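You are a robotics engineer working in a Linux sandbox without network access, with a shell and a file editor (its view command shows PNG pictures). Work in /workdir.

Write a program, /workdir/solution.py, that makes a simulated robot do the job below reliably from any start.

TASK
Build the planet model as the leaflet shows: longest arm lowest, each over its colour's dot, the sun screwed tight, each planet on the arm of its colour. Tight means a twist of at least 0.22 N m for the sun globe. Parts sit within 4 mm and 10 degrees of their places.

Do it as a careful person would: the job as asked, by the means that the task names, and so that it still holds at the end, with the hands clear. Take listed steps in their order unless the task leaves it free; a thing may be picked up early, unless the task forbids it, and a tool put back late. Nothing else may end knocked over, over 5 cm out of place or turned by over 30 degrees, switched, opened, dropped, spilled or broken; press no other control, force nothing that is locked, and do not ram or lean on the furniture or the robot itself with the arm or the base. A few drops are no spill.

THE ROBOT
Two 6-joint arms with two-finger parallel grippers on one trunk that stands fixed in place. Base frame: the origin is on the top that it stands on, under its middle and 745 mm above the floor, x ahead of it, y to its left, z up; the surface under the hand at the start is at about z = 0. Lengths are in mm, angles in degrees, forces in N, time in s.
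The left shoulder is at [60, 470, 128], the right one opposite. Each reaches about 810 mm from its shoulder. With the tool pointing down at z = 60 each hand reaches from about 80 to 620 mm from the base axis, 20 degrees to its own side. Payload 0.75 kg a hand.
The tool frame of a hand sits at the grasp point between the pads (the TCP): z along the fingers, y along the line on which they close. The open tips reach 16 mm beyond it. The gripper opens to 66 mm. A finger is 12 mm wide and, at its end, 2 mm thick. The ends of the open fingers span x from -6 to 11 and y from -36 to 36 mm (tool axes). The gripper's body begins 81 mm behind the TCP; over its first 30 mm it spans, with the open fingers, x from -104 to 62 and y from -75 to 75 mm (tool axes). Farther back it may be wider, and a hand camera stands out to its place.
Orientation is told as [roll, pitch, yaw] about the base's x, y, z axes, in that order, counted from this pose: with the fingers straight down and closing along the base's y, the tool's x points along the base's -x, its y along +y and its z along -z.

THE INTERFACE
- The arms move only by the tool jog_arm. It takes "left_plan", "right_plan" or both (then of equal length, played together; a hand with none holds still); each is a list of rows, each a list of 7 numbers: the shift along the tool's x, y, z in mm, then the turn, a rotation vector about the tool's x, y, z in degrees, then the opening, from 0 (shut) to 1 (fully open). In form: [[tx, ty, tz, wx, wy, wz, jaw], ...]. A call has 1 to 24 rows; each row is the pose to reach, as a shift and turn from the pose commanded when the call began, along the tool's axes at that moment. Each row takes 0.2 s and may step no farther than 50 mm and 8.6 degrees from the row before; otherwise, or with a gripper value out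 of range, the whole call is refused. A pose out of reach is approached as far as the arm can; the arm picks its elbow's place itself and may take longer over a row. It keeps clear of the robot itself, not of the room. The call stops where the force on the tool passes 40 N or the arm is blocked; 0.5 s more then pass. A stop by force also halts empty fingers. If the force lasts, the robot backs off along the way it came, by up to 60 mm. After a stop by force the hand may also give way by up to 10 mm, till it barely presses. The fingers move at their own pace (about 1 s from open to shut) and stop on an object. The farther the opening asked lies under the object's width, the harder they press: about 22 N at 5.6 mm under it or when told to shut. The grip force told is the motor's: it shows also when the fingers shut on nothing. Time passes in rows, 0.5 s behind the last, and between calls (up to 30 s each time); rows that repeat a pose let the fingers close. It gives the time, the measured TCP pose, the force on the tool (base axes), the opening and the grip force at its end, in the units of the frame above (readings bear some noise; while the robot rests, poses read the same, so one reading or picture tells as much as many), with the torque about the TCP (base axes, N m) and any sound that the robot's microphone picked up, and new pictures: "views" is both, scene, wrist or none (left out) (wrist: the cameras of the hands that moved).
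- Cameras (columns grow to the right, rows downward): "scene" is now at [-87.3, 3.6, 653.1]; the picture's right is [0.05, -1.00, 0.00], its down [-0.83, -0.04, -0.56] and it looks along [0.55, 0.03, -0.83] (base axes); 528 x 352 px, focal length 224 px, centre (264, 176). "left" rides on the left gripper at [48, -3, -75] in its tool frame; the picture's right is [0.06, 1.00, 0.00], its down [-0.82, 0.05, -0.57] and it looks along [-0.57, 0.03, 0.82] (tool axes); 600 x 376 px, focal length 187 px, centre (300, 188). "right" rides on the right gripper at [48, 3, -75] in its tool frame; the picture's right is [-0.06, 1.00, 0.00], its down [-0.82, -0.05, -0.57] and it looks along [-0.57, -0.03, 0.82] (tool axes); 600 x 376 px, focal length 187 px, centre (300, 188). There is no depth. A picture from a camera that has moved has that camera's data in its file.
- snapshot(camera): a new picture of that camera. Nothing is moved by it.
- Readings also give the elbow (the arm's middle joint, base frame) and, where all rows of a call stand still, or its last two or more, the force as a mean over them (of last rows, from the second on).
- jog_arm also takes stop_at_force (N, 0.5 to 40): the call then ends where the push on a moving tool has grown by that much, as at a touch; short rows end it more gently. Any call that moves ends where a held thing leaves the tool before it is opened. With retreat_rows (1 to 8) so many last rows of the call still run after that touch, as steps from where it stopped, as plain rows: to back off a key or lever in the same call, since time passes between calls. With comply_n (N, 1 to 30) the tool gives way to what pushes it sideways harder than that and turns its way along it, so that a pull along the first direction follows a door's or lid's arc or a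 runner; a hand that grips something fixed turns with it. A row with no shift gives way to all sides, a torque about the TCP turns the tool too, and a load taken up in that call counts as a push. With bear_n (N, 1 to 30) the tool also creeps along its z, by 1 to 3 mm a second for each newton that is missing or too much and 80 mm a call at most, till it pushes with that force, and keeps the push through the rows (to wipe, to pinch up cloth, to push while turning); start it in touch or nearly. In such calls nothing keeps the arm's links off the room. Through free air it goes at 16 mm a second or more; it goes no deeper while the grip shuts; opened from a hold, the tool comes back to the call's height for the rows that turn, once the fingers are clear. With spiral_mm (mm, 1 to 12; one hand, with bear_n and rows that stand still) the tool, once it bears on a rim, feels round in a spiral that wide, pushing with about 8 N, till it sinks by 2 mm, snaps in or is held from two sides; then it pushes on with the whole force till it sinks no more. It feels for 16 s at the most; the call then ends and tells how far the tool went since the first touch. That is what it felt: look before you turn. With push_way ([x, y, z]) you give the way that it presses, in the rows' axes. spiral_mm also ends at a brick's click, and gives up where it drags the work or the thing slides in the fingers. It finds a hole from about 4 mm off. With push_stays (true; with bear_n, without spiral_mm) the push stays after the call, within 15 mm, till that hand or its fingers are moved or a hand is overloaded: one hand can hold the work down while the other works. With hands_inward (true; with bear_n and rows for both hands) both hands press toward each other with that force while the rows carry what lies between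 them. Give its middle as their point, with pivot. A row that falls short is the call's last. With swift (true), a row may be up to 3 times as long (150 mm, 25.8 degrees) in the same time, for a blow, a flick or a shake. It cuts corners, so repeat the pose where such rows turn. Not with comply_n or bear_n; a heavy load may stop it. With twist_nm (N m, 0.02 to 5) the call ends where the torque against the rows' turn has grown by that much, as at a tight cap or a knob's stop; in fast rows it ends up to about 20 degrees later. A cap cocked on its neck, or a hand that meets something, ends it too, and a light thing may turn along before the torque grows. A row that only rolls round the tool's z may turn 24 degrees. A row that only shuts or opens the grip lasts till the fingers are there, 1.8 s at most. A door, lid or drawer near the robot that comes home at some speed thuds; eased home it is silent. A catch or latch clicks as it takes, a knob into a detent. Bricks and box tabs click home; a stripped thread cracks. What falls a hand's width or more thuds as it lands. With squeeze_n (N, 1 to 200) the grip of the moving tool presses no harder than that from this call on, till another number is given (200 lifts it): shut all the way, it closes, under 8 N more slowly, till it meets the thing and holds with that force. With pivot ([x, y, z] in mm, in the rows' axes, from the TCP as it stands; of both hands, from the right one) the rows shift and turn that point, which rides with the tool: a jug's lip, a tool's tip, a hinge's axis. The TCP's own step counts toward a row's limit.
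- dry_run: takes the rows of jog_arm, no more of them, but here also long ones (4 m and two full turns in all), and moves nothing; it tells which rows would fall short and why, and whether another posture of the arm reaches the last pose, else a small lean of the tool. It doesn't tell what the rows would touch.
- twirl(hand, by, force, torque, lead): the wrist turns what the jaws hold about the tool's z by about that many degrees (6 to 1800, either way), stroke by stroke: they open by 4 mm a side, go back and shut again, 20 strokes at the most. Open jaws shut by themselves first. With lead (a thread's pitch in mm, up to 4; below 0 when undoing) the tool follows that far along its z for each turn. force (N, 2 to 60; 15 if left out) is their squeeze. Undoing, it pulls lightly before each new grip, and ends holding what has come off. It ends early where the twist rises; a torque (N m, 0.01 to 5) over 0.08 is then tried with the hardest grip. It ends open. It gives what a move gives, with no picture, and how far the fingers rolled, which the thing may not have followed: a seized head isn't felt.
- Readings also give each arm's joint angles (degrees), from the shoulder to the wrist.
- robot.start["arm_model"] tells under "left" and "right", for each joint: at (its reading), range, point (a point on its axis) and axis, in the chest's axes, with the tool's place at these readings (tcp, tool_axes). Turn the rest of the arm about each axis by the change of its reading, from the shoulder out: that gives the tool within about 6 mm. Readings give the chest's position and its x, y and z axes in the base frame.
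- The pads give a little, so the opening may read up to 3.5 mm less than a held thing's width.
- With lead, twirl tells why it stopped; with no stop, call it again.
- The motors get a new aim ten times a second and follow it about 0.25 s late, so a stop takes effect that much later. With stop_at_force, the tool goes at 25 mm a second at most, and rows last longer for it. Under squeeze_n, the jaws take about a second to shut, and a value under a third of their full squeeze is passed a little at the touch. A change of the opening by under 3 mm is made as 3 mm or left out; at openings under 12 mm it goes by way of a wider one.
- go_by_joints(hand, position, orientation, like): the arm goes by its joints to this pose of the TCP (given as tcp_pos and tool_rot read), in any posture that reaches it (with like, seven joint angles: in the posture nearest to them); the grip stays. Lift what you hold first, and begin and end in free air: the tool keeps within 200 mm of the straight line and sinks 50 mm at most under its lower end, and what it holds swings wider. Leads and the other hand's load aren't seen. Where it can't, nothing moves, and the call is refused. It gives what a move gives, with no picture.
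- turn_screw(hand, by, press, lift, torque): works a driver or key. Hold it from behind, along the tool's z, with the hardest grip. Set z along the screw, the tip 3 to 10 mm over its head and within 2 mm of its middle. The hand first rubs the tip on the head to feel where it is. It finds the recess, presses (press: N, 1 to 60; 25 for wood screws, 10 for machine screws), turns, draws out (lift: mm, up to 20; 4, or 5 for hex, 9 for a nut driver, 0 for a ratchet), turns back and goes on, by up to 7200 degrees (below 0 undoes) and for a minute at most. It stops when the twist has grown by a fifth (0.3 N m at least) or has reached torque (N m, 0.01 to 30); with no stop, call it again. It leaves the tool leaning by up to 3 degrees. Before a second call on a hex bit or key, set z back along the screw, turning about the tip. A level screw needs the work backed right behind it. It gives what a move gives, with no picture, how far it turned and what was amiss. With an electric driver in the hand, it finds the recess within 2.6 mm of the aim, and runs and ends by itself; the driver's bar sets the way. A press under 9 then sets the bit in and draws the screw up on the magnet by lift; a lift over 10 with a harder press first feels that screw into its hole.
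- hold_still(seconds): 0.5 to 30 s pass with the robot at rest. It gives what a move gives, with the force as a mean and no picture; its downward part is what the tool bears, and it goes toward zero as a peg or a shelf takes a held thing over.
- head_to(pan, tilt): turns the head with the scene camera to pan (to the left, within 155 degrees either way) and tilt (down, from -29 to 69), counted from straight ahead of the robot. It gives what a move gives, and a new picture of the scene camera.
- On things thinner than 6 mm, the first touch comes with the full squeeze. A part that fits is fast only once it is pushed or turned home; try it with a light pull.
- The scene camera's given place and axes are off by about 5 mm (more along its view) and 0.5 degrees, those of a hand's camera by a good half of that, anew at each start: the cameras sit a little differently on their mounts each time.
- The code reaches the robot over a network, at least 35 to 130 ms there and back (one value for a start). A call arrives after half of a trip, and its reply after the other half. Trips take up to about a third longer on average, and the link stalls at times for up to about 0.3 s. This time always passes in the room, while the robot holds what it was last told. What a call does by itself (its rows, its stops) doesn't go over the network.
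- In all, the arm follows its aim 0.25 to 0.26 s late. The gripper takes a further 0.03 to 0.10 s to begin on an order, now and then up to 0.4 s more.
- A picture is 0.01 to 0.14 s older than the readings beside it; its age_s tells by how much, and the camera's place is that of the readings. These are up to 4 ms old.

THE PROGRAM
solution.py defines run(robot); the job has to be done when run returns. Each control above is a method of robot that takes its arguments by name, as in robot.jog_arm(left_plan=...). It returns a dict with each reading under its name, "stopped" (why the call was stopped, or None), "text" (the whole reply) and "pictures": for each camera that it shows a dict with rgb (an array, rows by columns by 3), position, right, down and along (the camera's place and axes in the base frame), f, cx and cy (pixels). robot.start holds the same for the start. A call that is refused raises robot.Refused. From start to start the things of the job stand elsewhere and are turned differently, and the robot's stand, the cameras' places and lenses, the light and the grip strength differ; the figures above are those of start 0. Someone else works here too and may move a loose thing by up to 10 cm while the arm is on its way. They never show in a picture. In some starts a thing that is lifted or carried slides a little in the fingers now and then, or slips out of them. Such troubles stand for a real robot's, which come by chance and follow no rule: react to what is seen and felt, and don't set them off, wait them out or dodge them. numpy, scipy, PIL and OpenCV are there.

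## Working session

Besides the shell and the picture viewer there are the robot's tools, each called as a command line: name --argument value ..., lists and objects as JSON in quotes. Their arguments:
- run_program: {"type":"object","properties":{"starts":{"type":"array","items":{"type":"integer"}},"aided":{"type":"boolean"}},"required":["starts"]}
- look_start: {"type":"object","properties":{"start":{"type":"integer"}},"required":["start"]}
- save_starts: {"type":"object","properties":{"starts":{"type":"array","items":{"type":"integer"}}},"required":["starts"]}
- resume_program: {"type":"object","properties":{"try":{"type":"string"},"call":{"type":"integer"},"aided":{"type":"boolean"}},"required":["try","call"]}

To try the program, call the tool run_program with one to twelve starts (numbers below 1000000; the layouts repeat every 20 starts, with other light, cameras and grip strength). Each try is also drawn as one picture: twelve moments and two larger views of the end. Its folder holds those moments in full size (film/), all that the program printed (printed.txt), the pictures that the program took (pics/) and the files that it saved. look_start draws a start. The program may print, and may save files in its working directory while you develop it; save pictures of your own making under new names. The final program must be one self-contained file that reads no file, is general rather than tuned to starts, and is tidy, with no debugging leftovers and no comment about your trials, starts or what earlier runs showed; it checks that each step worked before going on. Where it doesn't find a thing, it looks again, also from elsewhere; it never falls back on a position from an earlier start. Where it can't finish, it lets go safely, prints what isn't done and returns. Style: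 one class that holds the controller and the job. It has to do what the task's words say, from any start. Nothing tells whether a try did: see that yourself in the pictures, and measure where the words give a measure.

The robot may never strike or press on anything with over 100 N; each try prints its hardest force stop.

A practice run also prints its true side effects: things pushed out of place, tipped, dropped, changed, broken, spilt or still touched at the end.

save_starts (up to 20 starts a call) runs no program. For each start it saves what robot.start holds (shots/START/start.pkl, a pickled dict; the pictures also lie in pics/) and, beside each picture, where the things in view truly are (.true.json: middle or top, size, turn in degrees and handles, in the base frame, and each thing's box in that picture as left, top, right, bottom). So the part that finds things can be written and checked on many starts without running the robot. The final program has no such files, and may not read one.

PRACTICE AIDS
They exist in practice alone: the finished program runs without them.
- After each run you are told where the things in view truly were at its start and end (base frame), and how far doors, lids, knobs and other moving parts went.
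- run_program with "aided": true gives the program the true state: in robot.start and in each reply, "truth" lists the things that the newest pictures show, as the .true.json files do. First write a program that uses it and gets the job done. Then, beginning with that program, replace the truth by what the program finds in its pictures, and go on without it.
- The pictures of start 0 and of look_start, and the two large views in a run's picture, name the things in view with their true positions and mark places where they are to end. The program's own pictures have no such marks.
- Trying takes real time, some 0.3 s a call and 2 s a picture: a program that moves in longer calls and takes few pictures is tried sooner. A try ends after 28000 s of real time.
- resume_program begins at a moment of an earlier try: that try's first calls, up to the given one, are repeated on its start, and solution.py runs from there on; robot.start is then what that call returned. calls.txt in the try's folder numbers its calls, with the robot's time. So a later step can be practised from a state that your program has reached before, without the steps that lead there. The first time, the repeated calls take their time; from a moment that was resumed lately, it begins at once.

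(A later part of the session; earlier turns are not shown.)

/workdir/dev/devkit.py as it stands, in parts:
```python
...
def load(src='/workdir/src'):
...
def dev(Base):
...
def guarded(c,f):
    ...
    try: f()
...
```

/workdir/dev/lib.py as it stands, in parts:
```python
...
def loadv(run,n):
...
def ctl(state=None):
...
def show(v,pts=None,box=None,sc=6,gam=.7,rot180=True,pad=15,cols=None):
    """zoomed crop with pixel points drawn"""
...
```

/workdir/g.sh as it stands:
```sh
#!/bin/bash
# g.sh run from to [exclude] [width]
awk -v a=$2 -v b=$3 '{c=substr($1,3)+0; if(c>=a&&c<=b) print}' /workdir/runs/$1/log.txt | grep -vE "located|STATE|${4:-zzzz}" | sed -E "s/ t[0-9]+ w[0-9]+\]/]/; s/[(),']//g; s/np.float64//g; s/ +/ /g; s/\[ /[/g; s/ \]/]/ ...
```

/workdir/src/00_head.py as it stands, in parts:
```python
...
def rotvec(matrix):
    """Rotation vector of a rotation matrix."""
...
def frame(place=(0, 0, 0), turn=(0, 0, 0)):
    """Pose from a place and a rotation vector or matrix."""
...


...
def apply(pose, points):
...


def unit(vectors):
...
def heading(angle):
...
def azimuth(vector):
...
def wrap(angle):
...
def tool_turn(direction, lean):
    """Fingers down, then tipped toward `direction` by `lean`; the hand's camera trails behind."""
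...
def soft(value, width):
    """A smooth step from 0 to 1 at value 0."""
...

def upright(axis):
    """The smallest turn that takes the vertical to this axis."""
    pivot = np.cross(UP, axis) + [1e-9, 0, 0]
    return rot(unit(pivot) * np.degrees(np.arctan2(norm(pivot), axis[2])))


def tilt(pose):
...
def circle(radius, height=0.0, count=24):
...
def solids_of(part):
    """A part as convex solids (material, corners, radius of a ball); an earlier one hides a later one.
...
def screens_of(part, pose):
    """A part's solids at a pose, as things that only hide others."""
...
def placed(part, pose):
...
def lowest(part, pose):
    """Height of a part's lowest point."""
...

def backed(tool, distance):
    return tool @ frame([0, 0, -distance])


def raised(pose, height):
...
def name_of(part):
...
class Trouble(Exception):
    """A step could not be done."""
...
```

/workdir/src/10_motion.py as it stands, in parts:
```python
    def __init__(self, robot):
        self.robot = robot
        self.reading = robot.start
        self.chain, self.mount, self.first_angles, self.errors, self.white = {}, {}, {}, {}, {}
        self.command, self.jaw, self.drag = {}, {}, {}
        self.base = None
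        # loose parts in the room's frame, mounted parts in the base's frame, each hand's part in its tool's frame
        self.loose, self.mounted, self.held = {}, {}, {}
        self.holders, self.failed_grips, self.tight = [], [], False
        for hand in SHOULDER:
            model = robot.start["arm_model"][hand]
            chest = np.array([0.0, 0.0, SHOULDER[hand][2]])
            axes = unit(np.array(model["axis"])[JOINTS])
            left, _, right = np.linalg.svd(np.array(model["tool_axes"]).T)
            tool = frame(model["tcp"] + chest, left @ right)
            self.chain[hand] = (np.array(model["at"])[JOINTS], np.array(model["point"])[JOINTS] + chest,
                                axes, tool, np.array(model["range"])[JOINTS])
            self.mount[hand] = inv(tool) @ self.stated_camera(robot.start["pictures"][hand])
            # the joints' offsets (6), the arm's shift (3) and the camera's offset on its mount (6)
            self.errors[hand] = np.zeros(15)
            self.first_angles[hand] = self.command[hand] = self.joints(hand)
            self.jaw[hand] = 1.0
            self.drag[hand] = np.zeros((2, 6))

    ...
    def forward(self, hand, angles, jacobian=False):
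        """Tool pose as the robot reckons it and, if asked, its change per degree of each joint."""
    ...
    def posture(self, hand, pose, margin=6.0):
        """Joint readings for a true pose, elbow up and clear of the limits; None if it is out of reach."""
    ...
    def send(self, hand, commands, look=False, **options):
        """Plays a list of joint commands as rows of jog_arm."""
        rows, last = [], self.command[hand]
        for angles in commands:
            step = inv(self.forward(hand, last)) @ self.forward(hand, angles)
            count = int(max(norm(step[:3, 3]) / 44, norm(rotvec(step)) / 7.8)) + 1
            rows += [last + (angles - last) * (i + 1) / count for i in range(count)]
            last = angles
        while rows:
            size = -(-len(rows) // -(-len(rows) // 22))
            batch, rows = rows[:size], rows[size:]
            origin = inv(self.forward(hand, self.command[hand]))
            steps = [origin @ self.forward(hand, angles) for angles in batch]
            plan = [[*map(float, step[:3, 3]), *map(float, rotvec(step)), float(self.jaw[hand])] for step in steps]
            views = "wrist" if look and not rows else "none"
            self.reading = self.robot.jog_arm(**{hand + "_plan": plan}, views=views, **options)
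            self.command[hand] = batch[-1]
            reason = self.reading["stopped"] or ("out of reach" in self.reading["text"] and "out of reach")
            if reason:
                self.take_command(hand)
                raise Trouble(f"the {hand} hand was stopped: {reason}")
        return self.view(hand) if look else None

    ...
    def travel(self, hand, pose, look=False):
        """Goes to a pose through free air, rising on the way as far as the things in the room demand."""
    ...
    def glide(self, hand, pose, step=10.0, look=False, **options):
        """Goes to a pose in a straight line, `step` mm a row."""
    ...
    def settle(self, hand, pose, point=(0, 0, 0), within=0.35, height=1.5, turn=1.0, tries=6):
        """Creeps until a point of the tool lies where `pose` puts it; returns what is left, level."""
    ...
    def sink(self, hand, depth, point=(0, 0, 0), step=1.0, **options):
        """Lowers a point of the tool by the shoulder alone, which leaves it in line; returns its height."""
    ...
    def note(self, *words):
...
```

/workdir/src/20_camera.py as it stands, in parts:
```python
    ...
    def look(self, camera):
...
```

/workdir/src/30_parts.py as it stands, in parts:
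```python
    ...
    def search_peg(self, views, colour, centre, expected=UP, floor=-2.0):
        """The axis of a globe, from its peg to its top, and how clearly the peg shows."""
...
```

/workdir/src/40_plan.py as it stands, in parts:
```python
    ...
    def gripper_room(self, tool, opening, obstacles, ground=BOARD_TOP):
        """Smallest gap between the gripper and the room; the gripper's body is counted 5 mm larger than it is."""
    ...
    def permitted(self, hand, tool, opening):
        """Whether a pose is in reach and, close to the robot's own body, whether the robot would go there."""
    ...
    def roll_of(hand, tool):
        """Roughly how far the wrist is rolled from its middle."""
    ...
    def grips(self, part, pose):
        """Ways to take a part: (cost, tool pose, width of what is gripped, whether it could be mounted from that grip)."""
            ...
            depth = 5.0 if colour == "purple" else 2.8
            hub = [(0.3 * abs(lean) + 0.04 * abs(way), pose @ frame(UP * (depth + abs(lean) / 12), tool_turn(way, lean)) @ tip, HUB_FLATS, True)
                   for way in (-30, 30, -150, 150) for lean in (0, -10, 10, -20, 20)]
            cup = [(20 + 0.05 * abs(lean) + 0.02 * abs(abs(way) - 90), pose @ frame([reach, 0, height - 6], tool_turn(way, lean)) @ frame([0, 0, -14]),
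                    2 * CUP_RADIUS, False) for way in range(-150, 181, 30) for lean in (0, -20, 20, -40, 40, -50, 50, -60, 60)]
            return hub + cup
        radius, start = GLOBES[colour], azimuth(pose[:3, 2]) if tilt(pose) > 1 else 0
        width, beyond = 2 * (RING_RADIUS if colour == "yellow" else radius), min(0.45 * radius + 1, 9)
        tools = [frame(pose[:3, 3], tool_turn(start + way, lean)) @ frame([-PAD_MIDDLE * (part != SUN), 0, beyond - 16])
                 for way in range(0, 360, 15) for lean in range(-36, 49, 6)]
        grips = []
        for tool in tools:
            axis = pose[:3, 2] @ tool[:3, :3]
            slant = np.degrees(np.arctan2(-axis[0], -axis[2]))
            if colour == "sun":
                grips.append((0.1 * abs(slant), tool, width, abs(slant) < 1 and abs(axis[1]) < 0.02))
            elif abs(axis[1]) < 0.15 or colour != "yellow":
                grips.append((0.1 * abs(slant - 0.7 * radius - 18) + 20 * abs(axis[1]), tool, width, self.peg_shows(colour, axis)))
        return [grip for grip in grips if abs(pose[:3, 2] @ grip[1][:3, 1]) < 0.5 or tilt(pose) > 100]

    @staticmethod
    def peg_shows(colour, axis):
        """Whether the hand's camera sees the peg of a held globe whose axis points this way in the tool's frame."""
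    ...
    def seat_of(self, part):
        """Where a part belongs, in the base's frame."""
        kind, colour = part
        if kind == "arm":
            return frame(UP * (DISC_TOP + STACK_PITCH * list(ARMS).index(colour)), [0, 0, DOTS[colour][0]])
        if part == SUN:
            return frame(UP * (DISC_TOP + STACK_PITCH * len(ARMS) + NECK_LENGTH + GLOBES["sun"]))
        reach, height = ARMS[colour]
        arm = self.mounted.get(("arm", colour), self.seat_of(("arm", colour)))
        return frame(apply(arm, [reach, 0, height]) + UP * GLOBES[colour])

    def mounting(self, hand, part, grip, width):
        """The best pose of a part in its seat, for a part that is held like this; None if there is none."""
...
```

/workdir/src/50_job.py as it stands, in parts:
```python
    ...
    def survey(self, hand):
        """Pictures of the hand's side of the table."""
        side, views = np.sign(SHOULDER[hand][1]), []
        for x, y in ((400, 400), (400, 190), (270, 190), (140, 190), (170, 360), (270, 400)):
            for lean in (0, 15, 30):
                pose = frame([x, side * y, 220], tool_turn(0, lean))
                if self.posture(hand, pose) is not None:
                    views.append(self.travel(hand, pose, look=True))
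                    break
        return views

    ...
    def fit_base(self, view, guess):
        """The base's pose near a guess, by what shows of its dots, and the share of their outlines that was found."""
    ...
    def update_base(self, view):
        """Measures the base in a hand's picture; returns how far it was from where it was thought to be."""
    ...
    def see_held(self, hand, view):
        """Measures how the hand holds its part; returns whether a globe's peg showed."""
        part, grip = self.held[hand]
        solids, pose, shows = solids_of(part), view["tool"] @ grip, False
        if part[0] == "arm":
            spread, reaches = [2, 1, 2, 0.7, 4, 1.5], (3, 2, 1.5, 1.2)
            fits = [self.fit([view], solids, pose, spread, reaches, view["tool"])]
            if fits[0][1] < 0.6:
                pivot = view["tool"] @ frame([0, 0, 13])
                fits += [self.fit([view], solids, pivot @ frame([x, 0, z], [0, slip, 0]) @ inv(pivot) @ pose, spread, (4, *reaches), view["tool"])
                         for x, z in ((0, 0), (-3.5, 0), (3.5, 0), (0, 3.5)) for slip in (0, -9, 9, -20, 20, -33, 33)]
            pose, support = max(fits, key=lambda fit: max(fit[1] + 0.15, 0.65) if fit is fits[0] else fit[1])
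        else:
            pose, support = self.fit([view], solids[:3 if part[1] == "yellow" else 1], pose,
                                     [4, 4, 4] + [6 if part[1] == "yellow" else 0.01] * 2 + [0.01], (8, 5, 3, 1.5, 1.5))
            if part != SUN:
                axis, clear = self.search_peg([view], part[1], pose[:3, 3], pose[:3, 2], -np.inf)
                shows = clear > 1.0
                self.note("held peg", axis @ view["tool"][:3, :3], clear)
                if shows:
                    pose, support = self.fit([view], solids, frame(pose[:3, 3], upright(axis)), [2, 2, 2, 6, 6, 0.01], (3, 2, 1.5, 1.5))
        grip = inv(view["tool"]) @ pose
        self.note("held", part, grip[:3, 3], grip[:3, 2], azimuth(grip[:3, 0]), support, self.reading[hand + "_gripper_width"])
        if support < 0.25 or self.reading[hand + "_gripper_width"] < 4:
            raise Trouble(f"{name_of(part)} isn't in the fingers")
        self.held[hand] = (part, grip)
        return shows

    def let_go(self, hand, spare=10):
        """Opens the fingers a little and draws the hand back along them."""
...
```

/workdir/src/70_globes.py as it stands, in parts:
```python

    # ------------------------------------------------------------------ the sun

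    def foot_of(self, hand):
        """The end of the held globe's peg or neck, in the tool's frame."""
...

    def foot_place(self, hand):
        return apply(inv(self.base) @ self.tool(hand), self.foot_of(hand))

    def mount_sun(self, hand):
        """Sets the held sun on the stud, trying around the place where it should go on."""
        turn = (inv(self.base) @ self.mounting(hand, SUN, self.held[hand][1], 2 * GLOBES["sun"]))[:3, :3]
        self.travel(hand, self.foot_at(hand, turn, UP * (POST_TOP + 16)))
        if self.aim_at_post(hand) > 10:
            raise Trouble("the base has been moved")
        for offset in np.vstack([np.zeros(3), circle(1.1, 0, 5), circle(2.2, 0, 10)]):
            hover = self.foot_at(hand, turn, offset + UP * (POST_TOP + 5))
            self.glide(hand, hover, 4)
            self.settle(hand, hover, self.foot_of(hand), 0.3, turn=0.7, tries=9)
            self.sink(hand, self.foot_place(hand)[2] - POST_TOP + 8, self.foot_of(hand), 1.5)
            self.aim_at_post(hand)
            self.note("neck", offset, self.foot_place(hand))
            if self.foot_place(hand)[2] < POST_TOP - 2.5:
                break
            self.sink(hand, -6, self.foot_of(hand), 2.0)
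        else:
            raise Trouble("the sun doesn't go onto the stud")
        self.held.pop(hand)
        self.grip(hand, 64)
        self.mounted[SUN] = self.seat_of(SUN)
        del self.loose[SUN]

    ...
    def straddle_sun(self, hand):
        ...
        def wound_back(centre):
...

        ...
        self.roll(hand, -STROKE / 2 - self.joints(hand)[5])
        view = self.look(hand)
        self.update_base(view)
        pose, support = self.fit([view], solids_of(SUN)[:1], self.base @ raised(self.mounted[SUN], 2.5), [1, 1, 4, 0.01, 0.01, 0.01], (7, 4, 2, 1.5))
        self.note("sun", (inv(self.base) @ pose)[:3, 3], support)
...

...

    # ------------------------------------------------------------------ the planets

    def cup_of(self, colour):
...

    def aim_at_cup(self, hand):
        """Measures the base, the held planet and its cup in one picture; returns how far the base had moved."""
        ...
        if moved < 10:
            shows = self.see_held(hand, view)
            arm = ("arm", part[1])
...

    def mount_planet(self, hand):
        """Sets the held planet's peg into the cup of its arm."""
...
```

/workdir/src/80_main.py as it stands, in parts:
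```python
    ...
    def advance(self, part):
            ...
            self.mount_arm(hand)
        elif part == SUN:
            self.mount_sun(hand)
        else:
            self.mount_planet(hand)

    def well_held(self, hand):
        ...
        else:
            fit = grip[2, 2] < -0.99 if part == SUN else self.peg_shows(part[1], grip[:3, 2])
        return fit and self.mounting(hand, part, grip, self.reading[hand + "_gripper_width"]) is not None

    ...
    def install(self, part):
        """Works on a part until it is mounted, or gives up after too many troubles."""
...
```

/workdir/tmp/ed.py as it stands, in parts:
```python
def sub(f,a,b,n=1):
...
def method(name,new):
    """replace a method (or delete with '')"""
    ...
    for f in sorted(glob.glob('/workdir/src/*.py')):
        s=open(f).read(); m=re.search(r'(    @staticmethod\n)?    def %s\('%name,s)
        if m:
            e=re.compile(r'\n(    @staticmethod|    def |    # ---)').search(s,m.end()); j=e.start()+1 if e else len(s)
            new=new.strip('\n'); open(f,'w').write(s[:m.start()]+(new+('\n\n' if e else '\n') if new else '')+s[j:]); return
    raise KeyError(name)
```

View /workdir/tmp/m1.png

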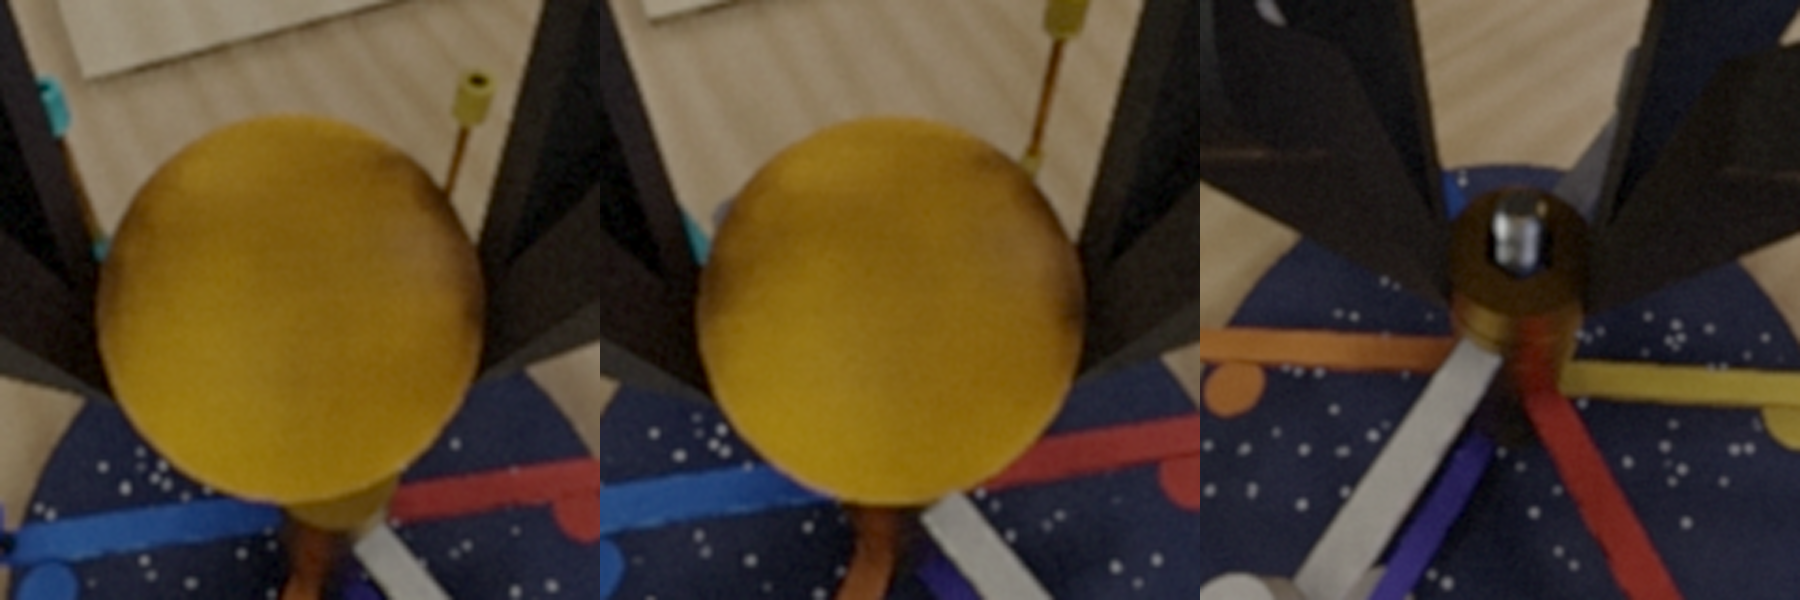

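```bash
cd /workdir && cat tmp/p1.py | head -30; cat > tmp/d2.py <<'E'
import sys; sys.path.insert(0,'/workdir/dev')
from lib import *
c=ctl('/workdir/runs/028_start0/state_612.pkl'); c.note=lambda *a:0
for col,st,ns in (('white',584,[134,135,136,137,138]),('blue',629,[144,145,146])):
    c=ctl(f'/workdir/runs/028_start0/state_{st}.pkl'); c.note=lambda *a:0
    part=('globe',col); arm=('arm',col); c.mounted[arm]=c.seat_of(arm)
    grip=frame([1.95,-0.07,9.95] if col=='white' else [1.85,-0.1,9.0],upright(np.array([-0.39,0.015,-0.92])))
    c.held['right']=(part,grip); base0=None
    for n in ns:
        v=loadv('028_start0',n); b,s=c.fit_base(v,c.base)
        if base0 is None: base0=b
        seat=base0@c.seat_of(arm); P=v['tool']@grip; r,h=ARMS[col]
        cup=apply(seat,[r,0,h]); sight=unit(cup-v['pose'][:3,3]); lat=unit(np.cross(UP,sight)); ah=np.cross(lat,UP); A=np.c_[ah,lat,UP]
        sol=[(m,p-[r,0,h],rr) for m,p,rr in solids_of(arm)[:3]]; C=seat@frame([r,0,h])
        S=np.c_[np.cross(lat,sight),lat,sight]
        C2,s2=c.fit([v],screens_of(part,inv(C)@P)+sol,C,[2,2,.02,.01,.01,.01],(6,3,2,1.5,1.2),frame(turn=S))
        C3,s3=c.fit([v],screens_of(part,inv(C)@P)+sol,C,[2,2,2,.01,.01,.01],(6,3,2,1.5,1.2),frame(turn=S))
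        B,s4=c.fit([v],solids_of(part)[:1],P,[2,2,.02,.01,.01,.01],(3,2,1.5),frame(turn=S))
        G,s5=c.fit([v],screens_of(part,np.eye(4))[:1]+solids_of(part)[1:],B,[.01,.01,.01,4,4,.01],(3,2,1.5))
        tip=apply(G,-UP*(GLOBES[col]+12))
        print(n,'dots',(apply(b@c.seat_of(arm),[r,0,h])-cup)@A,round(s,2),'cup',(C2[:3,3]-cup)@S,round(s2,2),'free',(C3[:3,3]-cup)@S,'ball',(B[:3,3]-P[:3,3])@S,round(s4,2),'peg',rotvec(inv(B)@G),round(s5,2),'miss',(tip-C2[:3,3])@A,round(sight[2],2))
E
ls runs/028_start0/*.pkl | tr '\n' ' '; python3 tmp/d2.py
```

```text
import sys,time; sys.path.insert(0,'/workdir/dev')
from lib import *
PL=dict(neptune='purple',uranus='teal',saturn='yellow',jupiter='orange',mars='red',earth='blue',venus='white',mercury='grey',sun='sun')
def part_of(t):
    n=t['name'].split()[0]
    return ('arm',n) if n in ARMS else ('globe',PL[n]) if n in PL else None
def centre_of(part,P):
    """the middle of the bounding box, as the truth tells it"""
    if part[0]=='arm': r,H=ARMS[part[1]]; return apply(P,[(r+5.75-12.1)/2,0,H/2])
    return apply(P,[0,0,-6])
def load(s):
    D=pickle.load(open(f'/workdir/data/s{s}.pkl','rb')); c=ctl(); c.white={h:np.nanmedian(D[h]['dots'],0)[6] for h in SHOULDER}
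    for h in SHOULDER:
        for v in D[h]['survey']+D[h]['hover']: v['image']=np.float32(v['image'])
    t=D['truth'][0]; c.base=frame([*t['centre'][:2],0],[0,0,t['yaw']])
    return c,D
def draw(c,v,part,P): return np.vstack([np.zeros((0,2))]+[c.project(v,apply(P,p)) for _,p,_ in c.outline(v,solids_of(part),P)])
if __name__=='__main__':
  for s in map(int,sys.argv[2:]):
    c,D=load(s); h=sys.argv[1]; V=D[h]['survey']; T={part_of(t):t for t in D['truth']}; t0=time.time(); o=[]; found={}
    for part in ([('arm',k) for k in ARMS] if h=='left' else [('globe',k) for k in GLOBES]):
        P,sc,su=c.locate(part,V); t=T.get(part)
        if P is None: o.append(f'{part[1][:3]} NONE {sc:.2f}'); continue
        found[part]=P
        if t: e=norm(centre_of(part,P)-t['centre']); o.append(f"{part[1][:3]} {sc:.2f}/{su:.2f} e{e:.1f}"+(f" t{tilt(P):.0f}/{t['tilt']}" if abs(tilt(P)-t['tilt'])>3 or t['tilt'] else ''))
        else: o.append(f"{part[1][:3]} {sc:.2f}/{su:.2f} {np.round(P[:3,3])} t{tilt(P):.0f}")
    print(s,f'{time.time()-t0:.0f}s',' | '.join(o))
  ims=[]
  for v in V:
    w={**v,'image':v['image']*(.6+.4*v['free'][...,None])+40*(1-v['free'][...,None])}; ims.append(show(w,[draw(c,v,p,P)[::2] for p,P in found.items()],box=[0,0,600,376],sc=1.5))
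runs/028_start0/moves.pkl runs/028_start0/state_580.pkl runs/028_start0/state_584.pkl runs/028_start0/state_612.pkl runs/028_start0/state_629.pkl runs/028_start0/state_646.pkl runs/028_start0/state_657.pkl runs/028_start0/state_668.pkl runs/028_start0/state_679.pkl runs/028_start0/state_690.pkl runs/028_start0/state_701.pkl runs/028_start0/state_704.pkl 134 dots [0. 0. 0.] 0.84 cup [-0.18 -0.52 -0.  ] 0.65 free [-0.22 -0.49 -1.42] ball [ 0.03  0.   -0.  ] 0.8 peg [-0.    0.18  0.  ] 0.52 miss [-3.76  0.95 18.74] -0.74
135 dots [ 0.14  0.02 -0.17] 0.82 cup [ 0.08 -0.33 -0.  ] 0.61 free [ 0.03 -0.39 -2.14] ball [ 0.08  0.08 -0.  ] 0.8 peg [-0.08 -0.84  0.  ] 0.63 miss [1.15 0.29 6.23] -0.78
136 dots [ 0.86  0.14 -0.29] 0.75 cup [-0.21 -0.43 -0.  ] 0.56 free [-0.24 -0.28 -1.87] ball [ 0.1  -0.02 -0.  ] 0.79 peg [0.23 2.26 0.  ] 0.66 miss [-0.26  0.57 -0.98] -0.76
137 dots [ 0.38 -0.07 -0.4 ] 0.76 cup [-0.13 -0.39 -0.  ] 0.69 free [-0.22 -0.38 -1.49] ball [ 0.09 -0.03 -0.  ] 0.77 peg [ 0.53  0.28 -0.  ] 0.61 miss [0.25 0.75 5.38] -0.78
138 dots [ 0.28 -0.01 -0.04] 0.77 cup [ 0.12 -0.44 -0.  ] 0.48 free [ 0.06 -0.36 -1.05] ball [ 0.09  0.04 -0.  ] 0.78 peg [-0.36  0.15 -0.  ] 0.26 miss [ 0.39  0.37 -4.88] -0.75
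144 dots [0. 0. 0.] 0.91 cup [ 0.48  0.   -0.  ] 0.68 free [ 0.43 -0.04 -2.09] ball [-0.02 -0.01 -0.  ] 0.56 peg [0.15 0.17 0.  ] 0.63 miss [ 1.58  0.21 18.17] -0.82
145 dots [-0.05  0.21 -0.81] 0.48 cup [ 1.16  0.03 -0.  ] 0.61 free [ 0.99 -0.01 -2.43] ball [0.   0.05 0.  ] 0.48 peg [-0.01 -0.34  0.  ] 0.59 miss [ 0.73 -0.4   6.39] -0.78
146 dots [ 0.    1.22 -0.3 ] 0.51 cup [ 1.19  0.44 -0.  ] 0.58 free [ 0.88  0.38 -2.15] ball [-0.12  0.26  0.  ] 0.78 peg [-0.61 -0.85 -0.  ] 0.04 miss [ 0.66  0.83 -0.2 ] -0.75
```

```bash
cd /workdir && python3 - <<'E'
import sys; sys.path.insert(0,'/workdir/tmp')
from ed import *
sub('10','''            step = inv(self.forward(hand, last)) @ self.forward(hand, angles)
            count = int(max(norm(step[:3, 3]) / 44, norm(rotvec(step)) / 7.8)) + 1
            rows += [last + (angles - last) * (i + 1) / count for i in range(count)]
            last = angles
''','''            for count in range(1, 200):
                poses = [self.forward(hand, each) for each in np.linspace(last, angles, count + 1)]
                steps = [inv(start) @ end for start, end in zip(poses, poses[1:])]
                if all(norm(step[:3, 3]) < 46 and norm(rotvec(step)) < 8 for step in steps) and abs(angles - last).max() < 20 * count:
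                    break
            rows += list(np.linspace(last, angles, count + 1)[1:])
            last = angles
''')
sub('00','''def upright(axis):
    """The smallest turn that takes the vertical to this axis."""
    pivot = np.cross(UP, axis) + [1e-9, 0, 0]
    return rot(unit(pivot) * np.degrees(np.arctan2(norm(pivot), axis[2])))
''','''def pointed(pose, axis):
    """A pose after the smallest turn about its origin that takes its z to this axis."""
    pivot = np.cross(pose[:3, 2], axis) + 1e-9 * pose[:3, 0]
    return frame(pose[:3, 3], rot(unit(pivot) * np.degrees(np.arctan2(norm(pivot), pose[:3, 2] @ axis))) @ pose[:3, :3])
''')
sub('00','''def backed(tool''','''def foot_of(colour):
    """The end of a globe's peg or neck, in its own frame."""
    return -UP * (GLOBES[colour] + (NECK_LENGTH if colour == "sun" else PEG_LENGTH))


def slant_of(axis):
    """How far a held globe's foot is turned toward the hand's camera, for its axis in the tool's frame."""
    return np.degrees(np.arctan2(-axis[0], -axis[2]))


def least_slant(colour):
    """The slant from which the hand's camera sees a held globe's foot."""
    return 19.0 if colour == "sun" else 3 + 1.3 * GLOBES[colour]


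def backed(tool''')
sub('30','frame(pose[:3, 3], upright(axis))','pointed(pose, axis)')
sub('40','''frame([-PAD_MIDDLE * (part != SUN), 0, beyond - 16])''','''frame([-PAD_MIDDLE, 0, beyond - 16])''')
sub('40','''            slant = np.degrees(np.arctan2(-axis[0], -axis[2]))
            if colour == "sun":
                grips.append((0.1 * abs(slant), tool, width, abs(slant) < 1 and abs(axis[1]) < 0.02))
            elif abs(axis[1]) < 0.15 or colour != "yellow":
                grips.append((0.1 * abs(slant - 0.7 * radius - 18) + 20 * abs(axis[1]), tool, width, self.peg_shows(colour, axis)))
        return [grip for grip in grips if abs(pose[:3, 2] @ grip[1][:3, 1]) < 0.5 or tilt(pose) > 100]
''','''            if abs(axis[1]) < (0.15 if colour == "yellow" else 0.5):
                direct = self.foot_shows(colour, axis, 2.0)
                cost = 0.25 * abs(slant_of(axis) - 0.55 * least_slant(colour) - 16) if direct else 10 * (1 + tool[2, 2])
                grips.append((cost + 20 * abs(axis[1]), tool, width, direct))
        return grips
''')
method('peg_shows','''
    @staticmethod
    def foot_shows(colour, axis, margin=0.0):
        """Whether the hand's camera has a good view of a held globe's foot, for its axis in the tool's frame."""
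        return abs(axis[1]) < 0.35 - 0.04 * margin and least_slant(colour) - 4 + 2 * margin < slant_of(axis) < 58 - 4 * margin
''')
method('resting','''
    def lays(self, hand, part, grip, spot):
        """Ways to lay a held part on a spot so that it can be taken well from there: (cost, its pose)."""
        for way in range(0, 360, 20):
            for lean in (0, -20, 20, -35, 35, 45):
                turn = tool_turn(way, lean) @ grip[:3, :3]
                if part[0] == "arm":
                    cost = 0.5 * tilt(turn) + 0.1 * max(0, abs(wrap(azimuth(turn[:, 0]) - azimuth(spot - SHOULDER[hand]))) - 60)
                    retake = tool_turn(azimuth(spot - SHOULDER[hand]), 0)
                else:
                    retake = tool_turn(azimuth(turn[:, 2]), -33)
                    cost = 0.1 * abs(tilt(turn) - 65) + 0.03 * self.roll_of(hand, frame(spot, retake))
                yield cost + 0.03 * abs(lean), frame(spot + UP * (4 - lowest(part, frame(turn=turn))), turn), frame(spot + UP * 10, retake)

    def resting(self, hand, part, grip, width):
        """A free place on the table where a part that is held like this can be put down; None if there is none."""
        obstacles, options = self.obstacles(part), []
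        spots = np.array([[x, y, 0] for x in range(130, 460, 20) for y in range(-560, 570, 20)], float)
        away = norm(spots[:, :2] - SHOULDER[hand][:2], axis=1)
        spots = spots[(away > 230) & (away < 450) & (norm(spots[:, :2] - self.base[:2, 3], axis=1) > DISC_RADIUS + 45)]
        free = (norm(spots[:, None, :2] - obstacles[:, :2], axis=2) - obstacles[:, 3]).min(1)
        for _ in range(8):
            spot = spots[free.argmax()]
            free[norm(spots - spot, axis=1) < 50] = -np.inf
            for cost, pose, retake in self.lays(hand, part, grip, spot):
                tool, spheres = pose @ inv(grip), placed(part, pose)
                cost += 0.03 * self.roll_of(hand, tool) + 0.3 * max(0, 60 - self.gap(spheres, obstacles))
                options += [(cost, pose, tool, retake)] * int(spheres[:, 0].max() < 490 and self.gap(spheres, obstacles) > 15)
        for _, pose, tool, retake in sorted(options, key=lambda option: option[0])[:400]:
            if (self.gripper_room(tool, min(width + 12, 66), obstacles, 2) > 0 and self.gripper_room(retake, 66, obstacles, -50) > 5
                    and all(self.posture(hand, each) is not None for each in (raised(tool, 45), retake, backed(retake, 45)))
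                    and self.permitted(hand, tool, width)):
                return pose
        return None
''')
method('see_held','''
    def see_arm(self, view, part, pose):
        """A held arm's pose near a guess, or as it may have slid from there, and the share of its outline found."""
        solids, spread, reaches = solids_of(part), [2, 1, 2, 0.7, 4, 1.5], (3, 2, 1.5, 1.2)
        fits = [self.fit([view], solids, pose, spread, reaches, view["tool"])]
        if fits[0][1] < 0.6:
            pivot = view["tool"] @ frame([0, 0, 13])
            fits += [self.fit([view], solids, pivot @ frame([x, 0, z], [0, slip, 0]) @ inv(pivot) @ pose, spread, (4, *reaches), view["tool"])
                     for x, z in ((0, 0), (-3.5, 0), (3.5, 0), (0, 3.5)) for slip in (0, -9, 9, -20, 20, -33, 33)]
        return max(fits, key=lambda fit: max(fit[1] + 0.15, 0.65) if fit is fits[0] else fit[1])

    def see_ball(self, view, part, pose):
        """A held globe's place near a guess and the share of its outline found; its distance stays unless it has slid."""
        sight, body = pointed(pose, unit(pose[:3, 3] - view["pose"][:3, 3])), solids_of(part)[:-1]
        turning = [4 if part[1] == "yellow" else 0.01] * 3
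        found, support = self.fit([view], body, pose, [2, 2, 0.03, *turning], (3, 2, 1.5), sight)
        if support < 0.45 or norm(found[:3, 3] - pose[:3, 3]) > 0.7:
            slid = self.fit([view], body, pose, [4, 4, 2, *turning], (12, 8, 5, 3, 1.5, 1.5), sight)
            return slid if slid[1] > support - 0.02 else (found, support)
        return found, support

    def see_foot(self, view, part, pose):
        """A held globe's pose, turned to suit its peg or neck in the picture; None if that doesn't show."""
        solids, best = screens_of(part, np.eye(4))[:-1] + solids_of(part)[-1:], (None, 0.3)
        for searched in (False, True):
            if searched:
                axis, clear = self.search_peg([view], part[1], pose[:3, 3], pose[:3, 2], -np.inf)
                pose = pointed(pose, axis) if clear > 1 else pose
            best = max(best, self.fit([view], solids, pose, [0.01] * 3 + [6] * 3, (4, 2, 1.5, 1.2)), key=lambda fit: fit[1])
            if best[1] > 0.42:
                break
        self.note("foot", searched, best[1])
        return best[0]

    def see_held(self, hand, view):
        """Measures how the hand holds its part; returns whether all that matters of it showed."""
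        part, grip = self.held[hand]
        pose, support = (self.see_arm if part[0] == "arm" else self.see_ball)(view, part, view["tool"] @ grip)
        if support < 0.25 or self.reading[hand + "_gripper_width"] < 4:
            self.note("held?", part, support)
            raise Trouble(f"{name_of(part)} isn't in the fingers")
        turned = pose if part[0] == "arm" else self.see_foot(view, part, pose)
        grip = inv(view["tool"]) @ (pose if turned is None else turned)
        self.note("held", part, grip[:3, 3], grip[:3, 2], azimuth(grip[:3, 0]), support, self.reading[hand + "_gripper_width"])
        self.held[hand] = (part, grip)
        return turned is not None
''')
for m in ('foot_of','foot_at','foot_place','mount_sun','cup_of','aim_at_cup','mount_planet'): method(m,'')
s=open('src/70_globes.py').read()
s=s.replace('''    # ------------------------------------------------------------------ the planets
''','').rstrip('\n')+'\n'
s=s.replace('''
    # ------------------------------------------------------------------ the sun
''','''
    def socket_of(self, part):
        """The mouth that takes a globe's foot, as a pose in the room, and the solids round it in that pose's frame."""
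        arm = ("arm", "grey" if part == SUN else part[1])
        reach, height = ARMS[arm[1]]
        mouth = UP * (POST_TOP - self.seat_of(arm)[2, 3]) if part == SUN else np.array([reach, 0, height])
        solids = solids_of(arm)[5:7] if part == SUN else solids_of(arm)[:3]
        return self.base @ self.seat_of(arm) @ frame(mouth), [(material, corners - mouth, 0) for material, corners, _ in solids]

    def see_socket(self, view, socket, spread):
        """Corrects the pose of the mouth that the held globe is meant for, across the line of sight."""
        part, grip = self.held[view["camera"]]
        solids = screens_of(part, inv(socket) @ view["tool"] @ grip) + self.socket_of(part)[1]
        sight = pointed(socket, unit(socket[:3, 3] - view["pose"][:3, 3]))
        found, support = self.fit([view], solids, socket, [spread, spread] + [0.01] * 4, (2 * spread + 1, 3, 2, 1.5, 1.2), sight)
        self.note("socket", support, (found[:3, 3] - socket[:3, 3]) @ view["tool"][:3, :3])
        if support > 0.3:
            return found
        if self.update_base(view) > 4:
            raise Trouble("the base has been moved")
        return socket

    def aim_globe(self, hand, view):
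        """Measures the held globe in a picture and checks that its foot still points down."""
        part, grip = self.held[hand]
        if not self.see_held(hand, view):
            self.unseen += 1
        else:
            self.unseen = 0
        if self.unseen > 1:
            self.held[hand], self.unseen = (part, pointed(grip, unit(self.mount[hand][:3, 3] - grip[:3, 3]))), 0
        if norm(self.held[hand][1][:3, 2] - grip[:3, 2]) > 0.2:
            raise Trouble(f"{name_of(part)} has turned in the fingers")

    def insert_globe(self, hand):
        """Brings the held globe's foot into its mouth; returns the mouth's pose.

        The camera tells least about the foot's distance. Where the foot is blocked, its height tells that.
        """
        part, grip = self.held[hand]
        turn = self.mounting(hand, part, grip, self.reading[hand + "_gripper_width"])[:3, :3]

        def foot():
            return apply(self.held[hand][1], foot_of(part[1]))

        def foot_at(place):
            return frame(place - turn @ foot_of(part[1]), turn) @ inv(self.held[hand][1])

        view = self.travel(hand, foot_at(self.socket_of(part)[0][:3, 3] + UP * 20), look=True)
        view = self.look(hand)
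        if self.update_base(view) > 10:
            raise Trouble("the base has been moved")
        self.aim_globe(hand, view)
        socket = self.see_socket(view, self.socket_of(part)[0], 3.0)
        depths = np.linspace(-4, 4, 81)
        belief = np.zeros_like(depths)
        for offset in np.vstack([np.zeros((4, 3)), circle(0.9, 0, 4), circle(1.8, 0, 5)]):
            self.glide(hand, foot_at(socket[:3, 3] + UP * 6), 4, rest=1)
            view = self.look(hand)
            self.aim_globe(hand, view)
            socket = self.see_socket(view, socket, 1.5)
            errors = depths[:, None] * unit(socket[:3, 3] - view["pose"][:3, 3])
            best = np.argmax(belief - 0.5 * (depths / 1.2) ** 2)
            aim = socket[:3, 3] - errors[best] + offset
            left = self.settle(hand, foot_at(aim + UP * 4.5), foot(), 0.25, tries=9)
            self.sink(hand, apply(self.tool(hand), foot())[2] - aim[2] + 6, foot(), 1.5)
            view = self.look(hand)
            socket = self.see_socket(view, socket, 1.0)
            misses = apply(self.see_ball(view, part, view["tool"] @ self.held[hand][1])[0], foot_of(part[1])) - socket[:3, 3] + errors
            ahead = unit(errors[-1] * [1, 1, 0])
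            self.note("try", depths[best], left, misses[40] @ ahead, misses[40] @ np.cross(UP, ahead), misses[40, 2], (apply(self.tool(hand), foot()) - aim)[2])
            if misses[best, 2] < -2.8:
                return socket
            aside = norm(misses[:, :2], axis=1)
            rests = -np.clip((1.05 - aside) / 0.8, 0, 1)
            belief = 0.7 * belief + np.log(np.exp(-0.5 * ((misses[:, 2] - rests) / 0.4) ** 2) * soft(aside - 0.4, 0.2) + 0.01)
            self.sink(hand, -6, foot(), 2.0)
        raise Trouble(f"{name_of(part)} doesn't go into its place")

    def mount_globe(self, hand):
        """Sets the held sun on the stud, or the held planet into its cup, and checks that it stays there."""
        part = self.held[hand][0]
        socket = self.insert_globe(hand)
        foot = apply(self.held[hand][1], foot_of(part[1]))
        for _ in range(0 if part == SUN else 3):
            rest = apply(self.tool(hand), foot)[2] - socket[2, 3] + PEG_LENGTH
            self.note("rest", rest, self.reading[hand + "_force"])
            if rest < 2.5:
                break
            self.sink(hand, rest + 1, foot, 1.5)
        self.loose[part] = self.tool(hand) @ self.held[hand][1]
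        self.let_go(hand)
        seat = frame(socket[:3, 3] + UP * (GLOBES[part[1]] + 8 * (part == SUN)))
        pose, support = self.fit([self.look(hand)], solids_of(part)[:-1], seat, [0.5, 0.5, 4, 0.01, 0.01, 0.01], (8, 4, 2, 1.5))
        self.note("mounted", part, pose[:3, 3] - seat[:3, 3], support)
        if support < 0.35 or norm(pose[:3, 3] - seat[:3, 3]) > (6 if part == SUN else 3):
            raise Trouble(f"{name_of(part)} isn't seated")
        self.mounted[part] = self.seat_of(part)
        del self.loose[part]

    # ------------------------------------------------------------------ screwing the sun on
''')
open('src/70_globes.py','w').write(s)
sub('70',''', look=True)
        view = self.look(hand)
        if self.update_base(view) > 10''',''')
        view = self.look(hand)
        if self.update_base(view) > 10''')
sub('70','view = self.travel(hand, foot_at','self.travel(hand, foot_at')
sub('70','''        if not self.see_held(hand, view):
            self.unseen += 1
        else:
            self.unseen = 0
''','''        self.unseen = 0 if self.see_held(hand, view) else self.unseen + 1
''')
sub('00','self.holders, self.failed_grips, self.tight = [], [], False','self.holders, self.failed_grips, self.tight, self.unseen = [], [], False, 0')
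sub('80','''        elif part == SUN:
            self.mount_sun(hand)
        else:
            self.mount_planet(hand)''','''        else:
            self.mount_globe(hand)''')
sub('80','''fit = grip[2, 2] < -0.99 if part == SUN else self.peg_shows(part[1], grip[:3, 2])''','''fit = self.foot_shows(part[1], grip[:3, 2])''')
sub('40','''        arm = self.mounted.get(("arm", colour), self.seat_of(("arm", colour)))
        return frame(apply(arm, [reach, 0, height]) + UP * GLOBES[colour])''','''        return frame(apply(self.seat_of(("arm", colour)), [reach, 0, height]) + UP * GLOBES[colour])''')
E
grep -n "upright\|peg_shows" src/*.py; python3 tmp/t1.py 0 1 2 6 & python3 tmp/t1.py 10 12 13 & python3 tmp/t1.py 14 18 19 & wait
```

```text
src/80_main.py:46:            fit = grip[2, 2] < -0.99 if part == SUN else self.peg_shows(part[1], grip[:3, 2])
0 base [230.  -5.] -75 0.7s | pur -29/-0 | tea -29/-0 | yel -29/0 | ora -29/0 | red -150/-0 | blu -150/0 | whi -150/-0 | gre -150/-1 | sun 15/24 | gre 15/24 | whi 60/24 | blu 30/24 | red 75/24 | ora 45/30 | yel 30/30 | tea 2/-36 t66 | pur 165/30
10 base [230.  -5.] -75 0.6s | pur -29/0 | tea* FAIL t89 | yel -149/-0 | ora -29/0 | red -150/-0 | blu -149/1 | whi -149/0 | gre -149/-0 | sun -0/24 | gre -60/30 | whi 30/24 | blu -0/24 | red -30/24 | ora -0/30 | yel 15/30 | tea 30/30 | pur 30/30
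12 base [230.  -5.] -75 0.4s | pur -30/-1 | tea -29/-1 | yel -30/-0 | ora -30/-0 | red -68/-6 t7 | blu -151/1 | whi 150/1 | gre -149/-0 | sun* FAIL t92 7s | gre 45/24 | whi 30/24 | blu* FAIL t151 6s | red 30/24 | ora 30/30 | yel 30/30 | tea 60/30 | pur 30/30
13 base [230.   0.] 150 0.4s | pur 27/0 | tea 27/0 | yel -33/-0 | ora -33/-0 | red -153/-1 | blu -9/1 | whi -153/-1 | gre -153/-1 | sun 15/24 | gre -15/24 | whi 60/24 | blu 30/24 | red 60/24 | ora 30/30 | yel* FAIL t46 6s | tea 75/30 | pur 30/30
14 base [230.  -5.] -75 0.9s | pur -28/-0 | tea -28/-1 | yel -28/-0 | ora -28/-0 | red -149/0 | blu -15/1 | whi -149/-1 | gre -149/-1 | sun 15/24 | gre 75/24 | whi 75/24 | blu 90/24 | red 15/24 | ora 60/30 | yel 30/30 | tea 75/30 | pur 30/30
18 base [230.  -5.] -45 0.4s | pur -31/0 | tea 29/-0 | yel -31/1 | ora -31/0 | red -150/-1 | blu -150/1 | whi -150/-3 | gre -150/-0 | sun 15/24 | gre 30/24 | whi 45/24 | blu* FAIL t70 | red 15/24 | ora 15/30 | yel 30/30 | tea 45/30 | pur 30/30
19 base [200.  15.] -75 0.4s | pur -29/-0 | tea 31/1 | yel -29/0 | ora 31/1 | red -149/-0 | blu -150/-0 | whi 150/1 | gre -149/-1 | sun* FAIL t92 7s | gre* FAIL 5s | whi* FAIL t76 5s | blu 30/24 | red 60/24 | ora* FAIL t56 6s | yel 45/30 | tea 60/30 | pur 30/30Traceback (most recent call last):
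  File "<stdin>", line 263, in <module>
  File "/workdir/tmp/ed.py", line 3, in sub
    s=open(f).read(); assert s.count(a)>=1,(f,a); open(f,'w').write(s.replace(a,b,n))
                             ^^^^^^^^^^^^^
AssertionError: ('/workdir/src/00_head.py', 'self.holders, self.failed_grips, self.tight = [], [], False')
Traceback (most recent call last):
  File "/workdir/tmp/t1.py", line 5, in <module>
    c,D=load(s); st=pickle.load(open(f'/workdir/shots/{s}/start.pkl','rb'))
        ~~~~^^^
  File "/workdir/tmp/p1.py", line 12, in load
    D=pickle.load(open(f'/workdir/data/s{s}.pkl','rb')); c=ctl(); c.white={h:np.nanmedian(D[h]['dots'],0)[6] for h in SHOULDER}
                  ~~~~^^^^^^^^^^^^^^^^^^^^^^^^^^^^^^^^
FileNotFoundError: [Errno 2] No such file or directory: '/workdir/data/s1.pkl'
```

```bash
cd /workdir && grep -n "failed_grips" src/00_head.py | cat -A | head; wc -l src/*.py; ls data
```

```text
   243 src/00_head.py
   270 src/10_motion.py
   239 src/20_camera.py
   268 src/30_parts.py
   231 src/40_plan.py
   274 src/50_job.py
    61 src/60_mount.py
   166 src/70_globes.py
    86 src/80_main.py
  1838 total
colours.pkl
s0.pkl
s10.pkl
s12.pkl
s13.pkl
s14.pkl
s16.pkl
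s18.pkl
s19.pkl
s2.pkl
s3.pkl
s5.pkl
s9.pkl
```

```bash
cd /workdir && sed -n 205,243p src/00_head.py
```

```text
def lowest(part, pose):
    """Height of a part's lowest point."""
    return min(apply(pose, corners)[:, 2].min() - radius for _, corners, radius in solids_of(part))


def foot_of(colour):
    """The end of a globe's peg or neck, in its own frame."""
    return -UP * (GLOBES[colour] + (NECK_LENGTH if colour == "sun" else PEG_LENGTH))


def slant_of(axis):
    """How far a held globe's foot is turned toward the hand's camera, for its axis in the tool's frame."""
    return np.degrees(np.arctan2(-axis[0], -axis[2]))


def least_slant(colour):
    """The slant from which the hand's camera sees a held globe's foot."""
    return 19.0 if colour == "sun" else 3 + 1.3 * GLOBES[colour]


def backed(tool, distance):
    return tool @ frame([0, 0, -distance])


def raised(pose, height):
    return frame(UP * height) @ pose


def name_of(part):
    return "the sun" if part == SUN else f"the {part[1]} {part[0]}"


class Trouble(Exception):
    """A step could not be done."""


class PlanetModelBuilder:
    """The controller of both arms and the job that it does."""
```

```bash
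cd /workdir && python3 - <<'E'
import sys; sys.path.insert(0,'/workdir/tmp')
from ed import *
sub('10','self.holders, self.failed_grips, self.tight = [], [], False','self.holders, self.failed_grips, self.tight, self.unseen = [], [], False, 0')
sub('80','''        elif part == SUN:
            self.mount_sun(hand)
        else:
            self.mount_planet(hand)''','''        else:
            self.mount_globe(hand)''')
sub('80','''fit = grip[2, 2] < -0.99 if part == SUN else self.peg_shows(part[1], grip[:3, 2])''','''fit = self.foot_shows(part[1], grip[:3, 2])''')
sub('40','''        arm = self.mounted.get(("arm", colour), self.seat_of(("arm", colour)))
        return frame(apply(arm, [reach, 0, height]) + UP * GLOBES[colour])''','''        return frame(apply(self.seat_of(("arm", colour)), [reach, 0, height]) + UP * GLOBES[colour])''')
E
cat > solution.py <<'E'
import sys; sys.path.insert(0,'/workdir/dev')
import devkit; ns,_=devkit.load(); globals().update(ns)
def run(robot):
    c=devkit.dev(PlanetModelBuilder)(robot)
    def job():
        c.holders=[h for h in c.holders if h[2]<30]; c.unseen=0
        for colour in ('white','blue','red','orange','yellow','purple','teal'):
            c.install(('globe',colour))
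    devkit.guarded(c,job)
E
cat > tmp/d1.py <<'E'
import sys; sys.path.insert(0,'/workdir/dev')
from lib import *
c=ctl('/workdir/runs/027_start0/state_571.pkl'); c.note=print
class R:
    def dry_run(s,**k): return {'text':''}
c.robot=R(); hand='right'
print(c.chain[hand][4])
for r in (230,280,330,380,430):
    o=[]
    for way in range(0,360,20):
        spot=SHOULDER[hand]*[1,1,0]+heading(20)*r+UP*10
        T=frame(spot,tool_turn(20+way,-33))
        o.append('.' if c.posture(hand,T) is None else 'x' if c.posture(hand,backed(T,45)) is not None else 'o')
    print(r,''.join(o))
E
python3 tmp/d1.py
```

```text
[[-175.  175.]
 [-104.   70.]
 [   2.  178.]
 [-175.  175.]
 [-105.  126.]
 [-175.  175.]]
230 xxxxxxxx...xxxxxxx
280 xxxxxxxx...xxxxxxx
330 xxxxxxxxx.xxxxxxxx
380 xxxxxxxxx.xxxxxxxx
430 xxxxxxxxx.xxxxxxxx
```

resume_program --try "027_start0" --call 562 --aided true

```text
start 0: the program ran to its end; ended at 1331 s after 224 calls; force stops 0; side effects: planet saturn is still touched; picture: runs/029_start0/film.png
truly, at the start (base frame, mm): planet model base middle [354.0, 97.0, 60.0], turned -38.0 degrees; purple planet arm middle [302.0, 352.0, 55.0], turned 1.0 degrees; neptune globe middle [364.0, -173.0, 27.0], turned 107.0 degrees; teal planet arm middle [292.0, 468.0, 50.0], turned 1.0 degrees; uranus globe middle [183.0, -440.0, 10.0], turned -36.0 degrees; yellow planet arm middle [286.0, 294.0, 44.0], turned 1.0 degrees; saturn globe middle [340.0, -265.0, 33.0], turned 180.0 degrees; orange planet arm middle [277.0, 410.0, 39.0], turned 1.0 degrees; jupiter globe middle [422.0, -147.0, 34.0], turned 142.0 degrees; red planet arm middle [443.0, 412.0, 33.0], turned -179.0 degrees; mars globe middle [255.0, -298.0, 23.0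], turned -67.0 degrees; blue planet arm middle [451.0, 296.0, 28.0], turned -179.0 degrees; earth globe middle [340.0, -345.0, 27.0], turned 180.0 degrees; white planet arm middle [455.0, 470.0, 22.0], turned -179.0 degrees; venus globe middle [191.0, -185.0, 25.0], turned 175.0 degrees; grey planet arm middle [463.0, 354.0, 17.0], turned -179.0 degrees
truly, at the end (base frame, mm): planet model base middle [237.0, -2.0, 60.0], turned -76.0 degrees; purple planet arm middle [256.0, -74.0, 65.0], turned -75.0 degrees; neptune globe middle [364.0, -173.0, 27.0], turned 107.0 degrees; teal planet arm middle [220.0, 63.0, 71.0], turned 104.0 degrees; uranus globe middle [183.0, -440.0, 10.0], turned -36.0 degrees; yellow planet arm middle [279.0, 39.0, 76.0], turned 44.0 degrees; saturn globe middle [327.0, 85.0, 154.0], turned -148.0 degrees; orange planet arm middle [200.0, -38.0, 82.0], turned -136.0 degrees; jupiter globe middle [160.0, -78.0, 127.0], turned 176.0 degrees; red planet arm middle [278.0, -14.0, 87.0], turned -16.0 degrees; mars globe middle [325.0, -27.0, 116.0], turned -84.0 degrees; blue planet arm middle [202.0, 8.0, 92.0], turned 164.0 degrees; earth globe middle [161.0, 20.0, 118.0], turned -128.0 degrees; white planet arm middle [244.0, -31.0, 98.0], turned -75.0 degrees; venus globe middle [254.0, -66.0, 118.0], turned 174.0 degrees; grey planet arm middle [231.0, 21.0, 103.0], turned 104.0 degrees
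resumed (np.float64(0.0), '/workdir/runs/027_start0/state_562.pkl')
```

```bash
cd /workdir && ./g.sh 029_start0 562 800 'base|foot|at grip|pick|rest|socket|held' | head -120; tail -3 runs/029_start0/tb.txt;  ./g.sh 029_start0 562 800 | grep -A14 'gripped globe yellow' | head -50
```

```text
[c566 v128] peg white [0. 0. 1.] 0.0 19.6
[c575 v129] gripped globe white 19.8 21.8 21.8
[c592 v133] try 0.0 0.14 1.2 0.53 0.45 0.33
[c598 v135] try 0.5 0.19 2.05 0.32 -4.15 -3.43
[c604 v136] mounted globe white [-0.32 -0.01 1.83] 0.61
[c607 v138] peg blue [0.23 -0.21 0.95] 0.42 21.05
[c616 v139] gripped globe blue 20.8 22.9 22.6
[c637 v143] try 0.0 1.25 -0.93 0.53 -0.71 -0.91
[c651 v145] try -0.8 0.89 0.86 -0.43 -1.05 -0.54
[c665 v147] try -0.6 0.82 1.1 0.38 -7.95 -7.43
[c669 v148] mounted globe blue [-0.08 0.28 1.84] 0.67
[c672 v150] peg red [-0.05 -0.09 0.99] 0.0 18.49
[c681 v151] gripped globe red 15.8 17.8 22.2
[c695 v155] try 0.0 0.11 -0.01 -0.29 -8.0 -7.86
[c699 v156] mounted globe red [-0.06 -0.1 1.57] 0.66
[c702 v158] peg orange [0. 0. 1.] 0.0 21.42
[c715 v159] gripped globe orange 37.8 39.0 22.6
[c734 v163] try 0.0 0.17 -1.34 -0.26 -4.94 -5.04
[c740 v164] mounted globe orange [-0.06 -0.22 2.42] 0.53
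[c743 v166] peg yellow [0. 0. 1.] 0.0 23.33
[c751 v167] gripped globe yellow 52.1 54.0 21.8
  File "built", line 1835, in install
Trouble: the yellow globe could not be mounted: the base's dots don't show

[c751 v167] gripped globe yellow 52.1 54.0 21.8
[c754 v168] foot True 0.3
[c754 v168] held globe yellow [1.99 -0.11 6.42] [-0.5 0.03 -0.87] -146.98 0.78 52.1
[c756 v169] base 0.0 [239.22 -1.66 0.] -76.33 0.0
[c756 v169] TROUBLE the bases dots dont show
[c759 v170] foot False 0.52
[c759 v170] held globe yellow [2. -0.02 6.42] [-0.46 0.04 -0.89] -147.68 0.83 52.1
[c761 v171] base 0.0 [239.22 -1.66 0.] -76.33 0.0
[c761 v171] TROUBLE the bases dots dont show
[c764 v172] foot False 0.52
[c764 v172] held globe yellow [2. -0.01 6.42] [-0.46 0.04 -0.89] -147.13 0.81 52.1
[c766 v173] base 0.0 [239.22 -1.66 0.] -76.33 0.0
[c766 v173] TROUBLE the bases dots dont show
[c769 v174] foot False 0.52
[c769 v174] held globe yellow [1.99 -0.03 6.42] [-0.46 0.04 -0.88] -146.92 0.83 52.1
```

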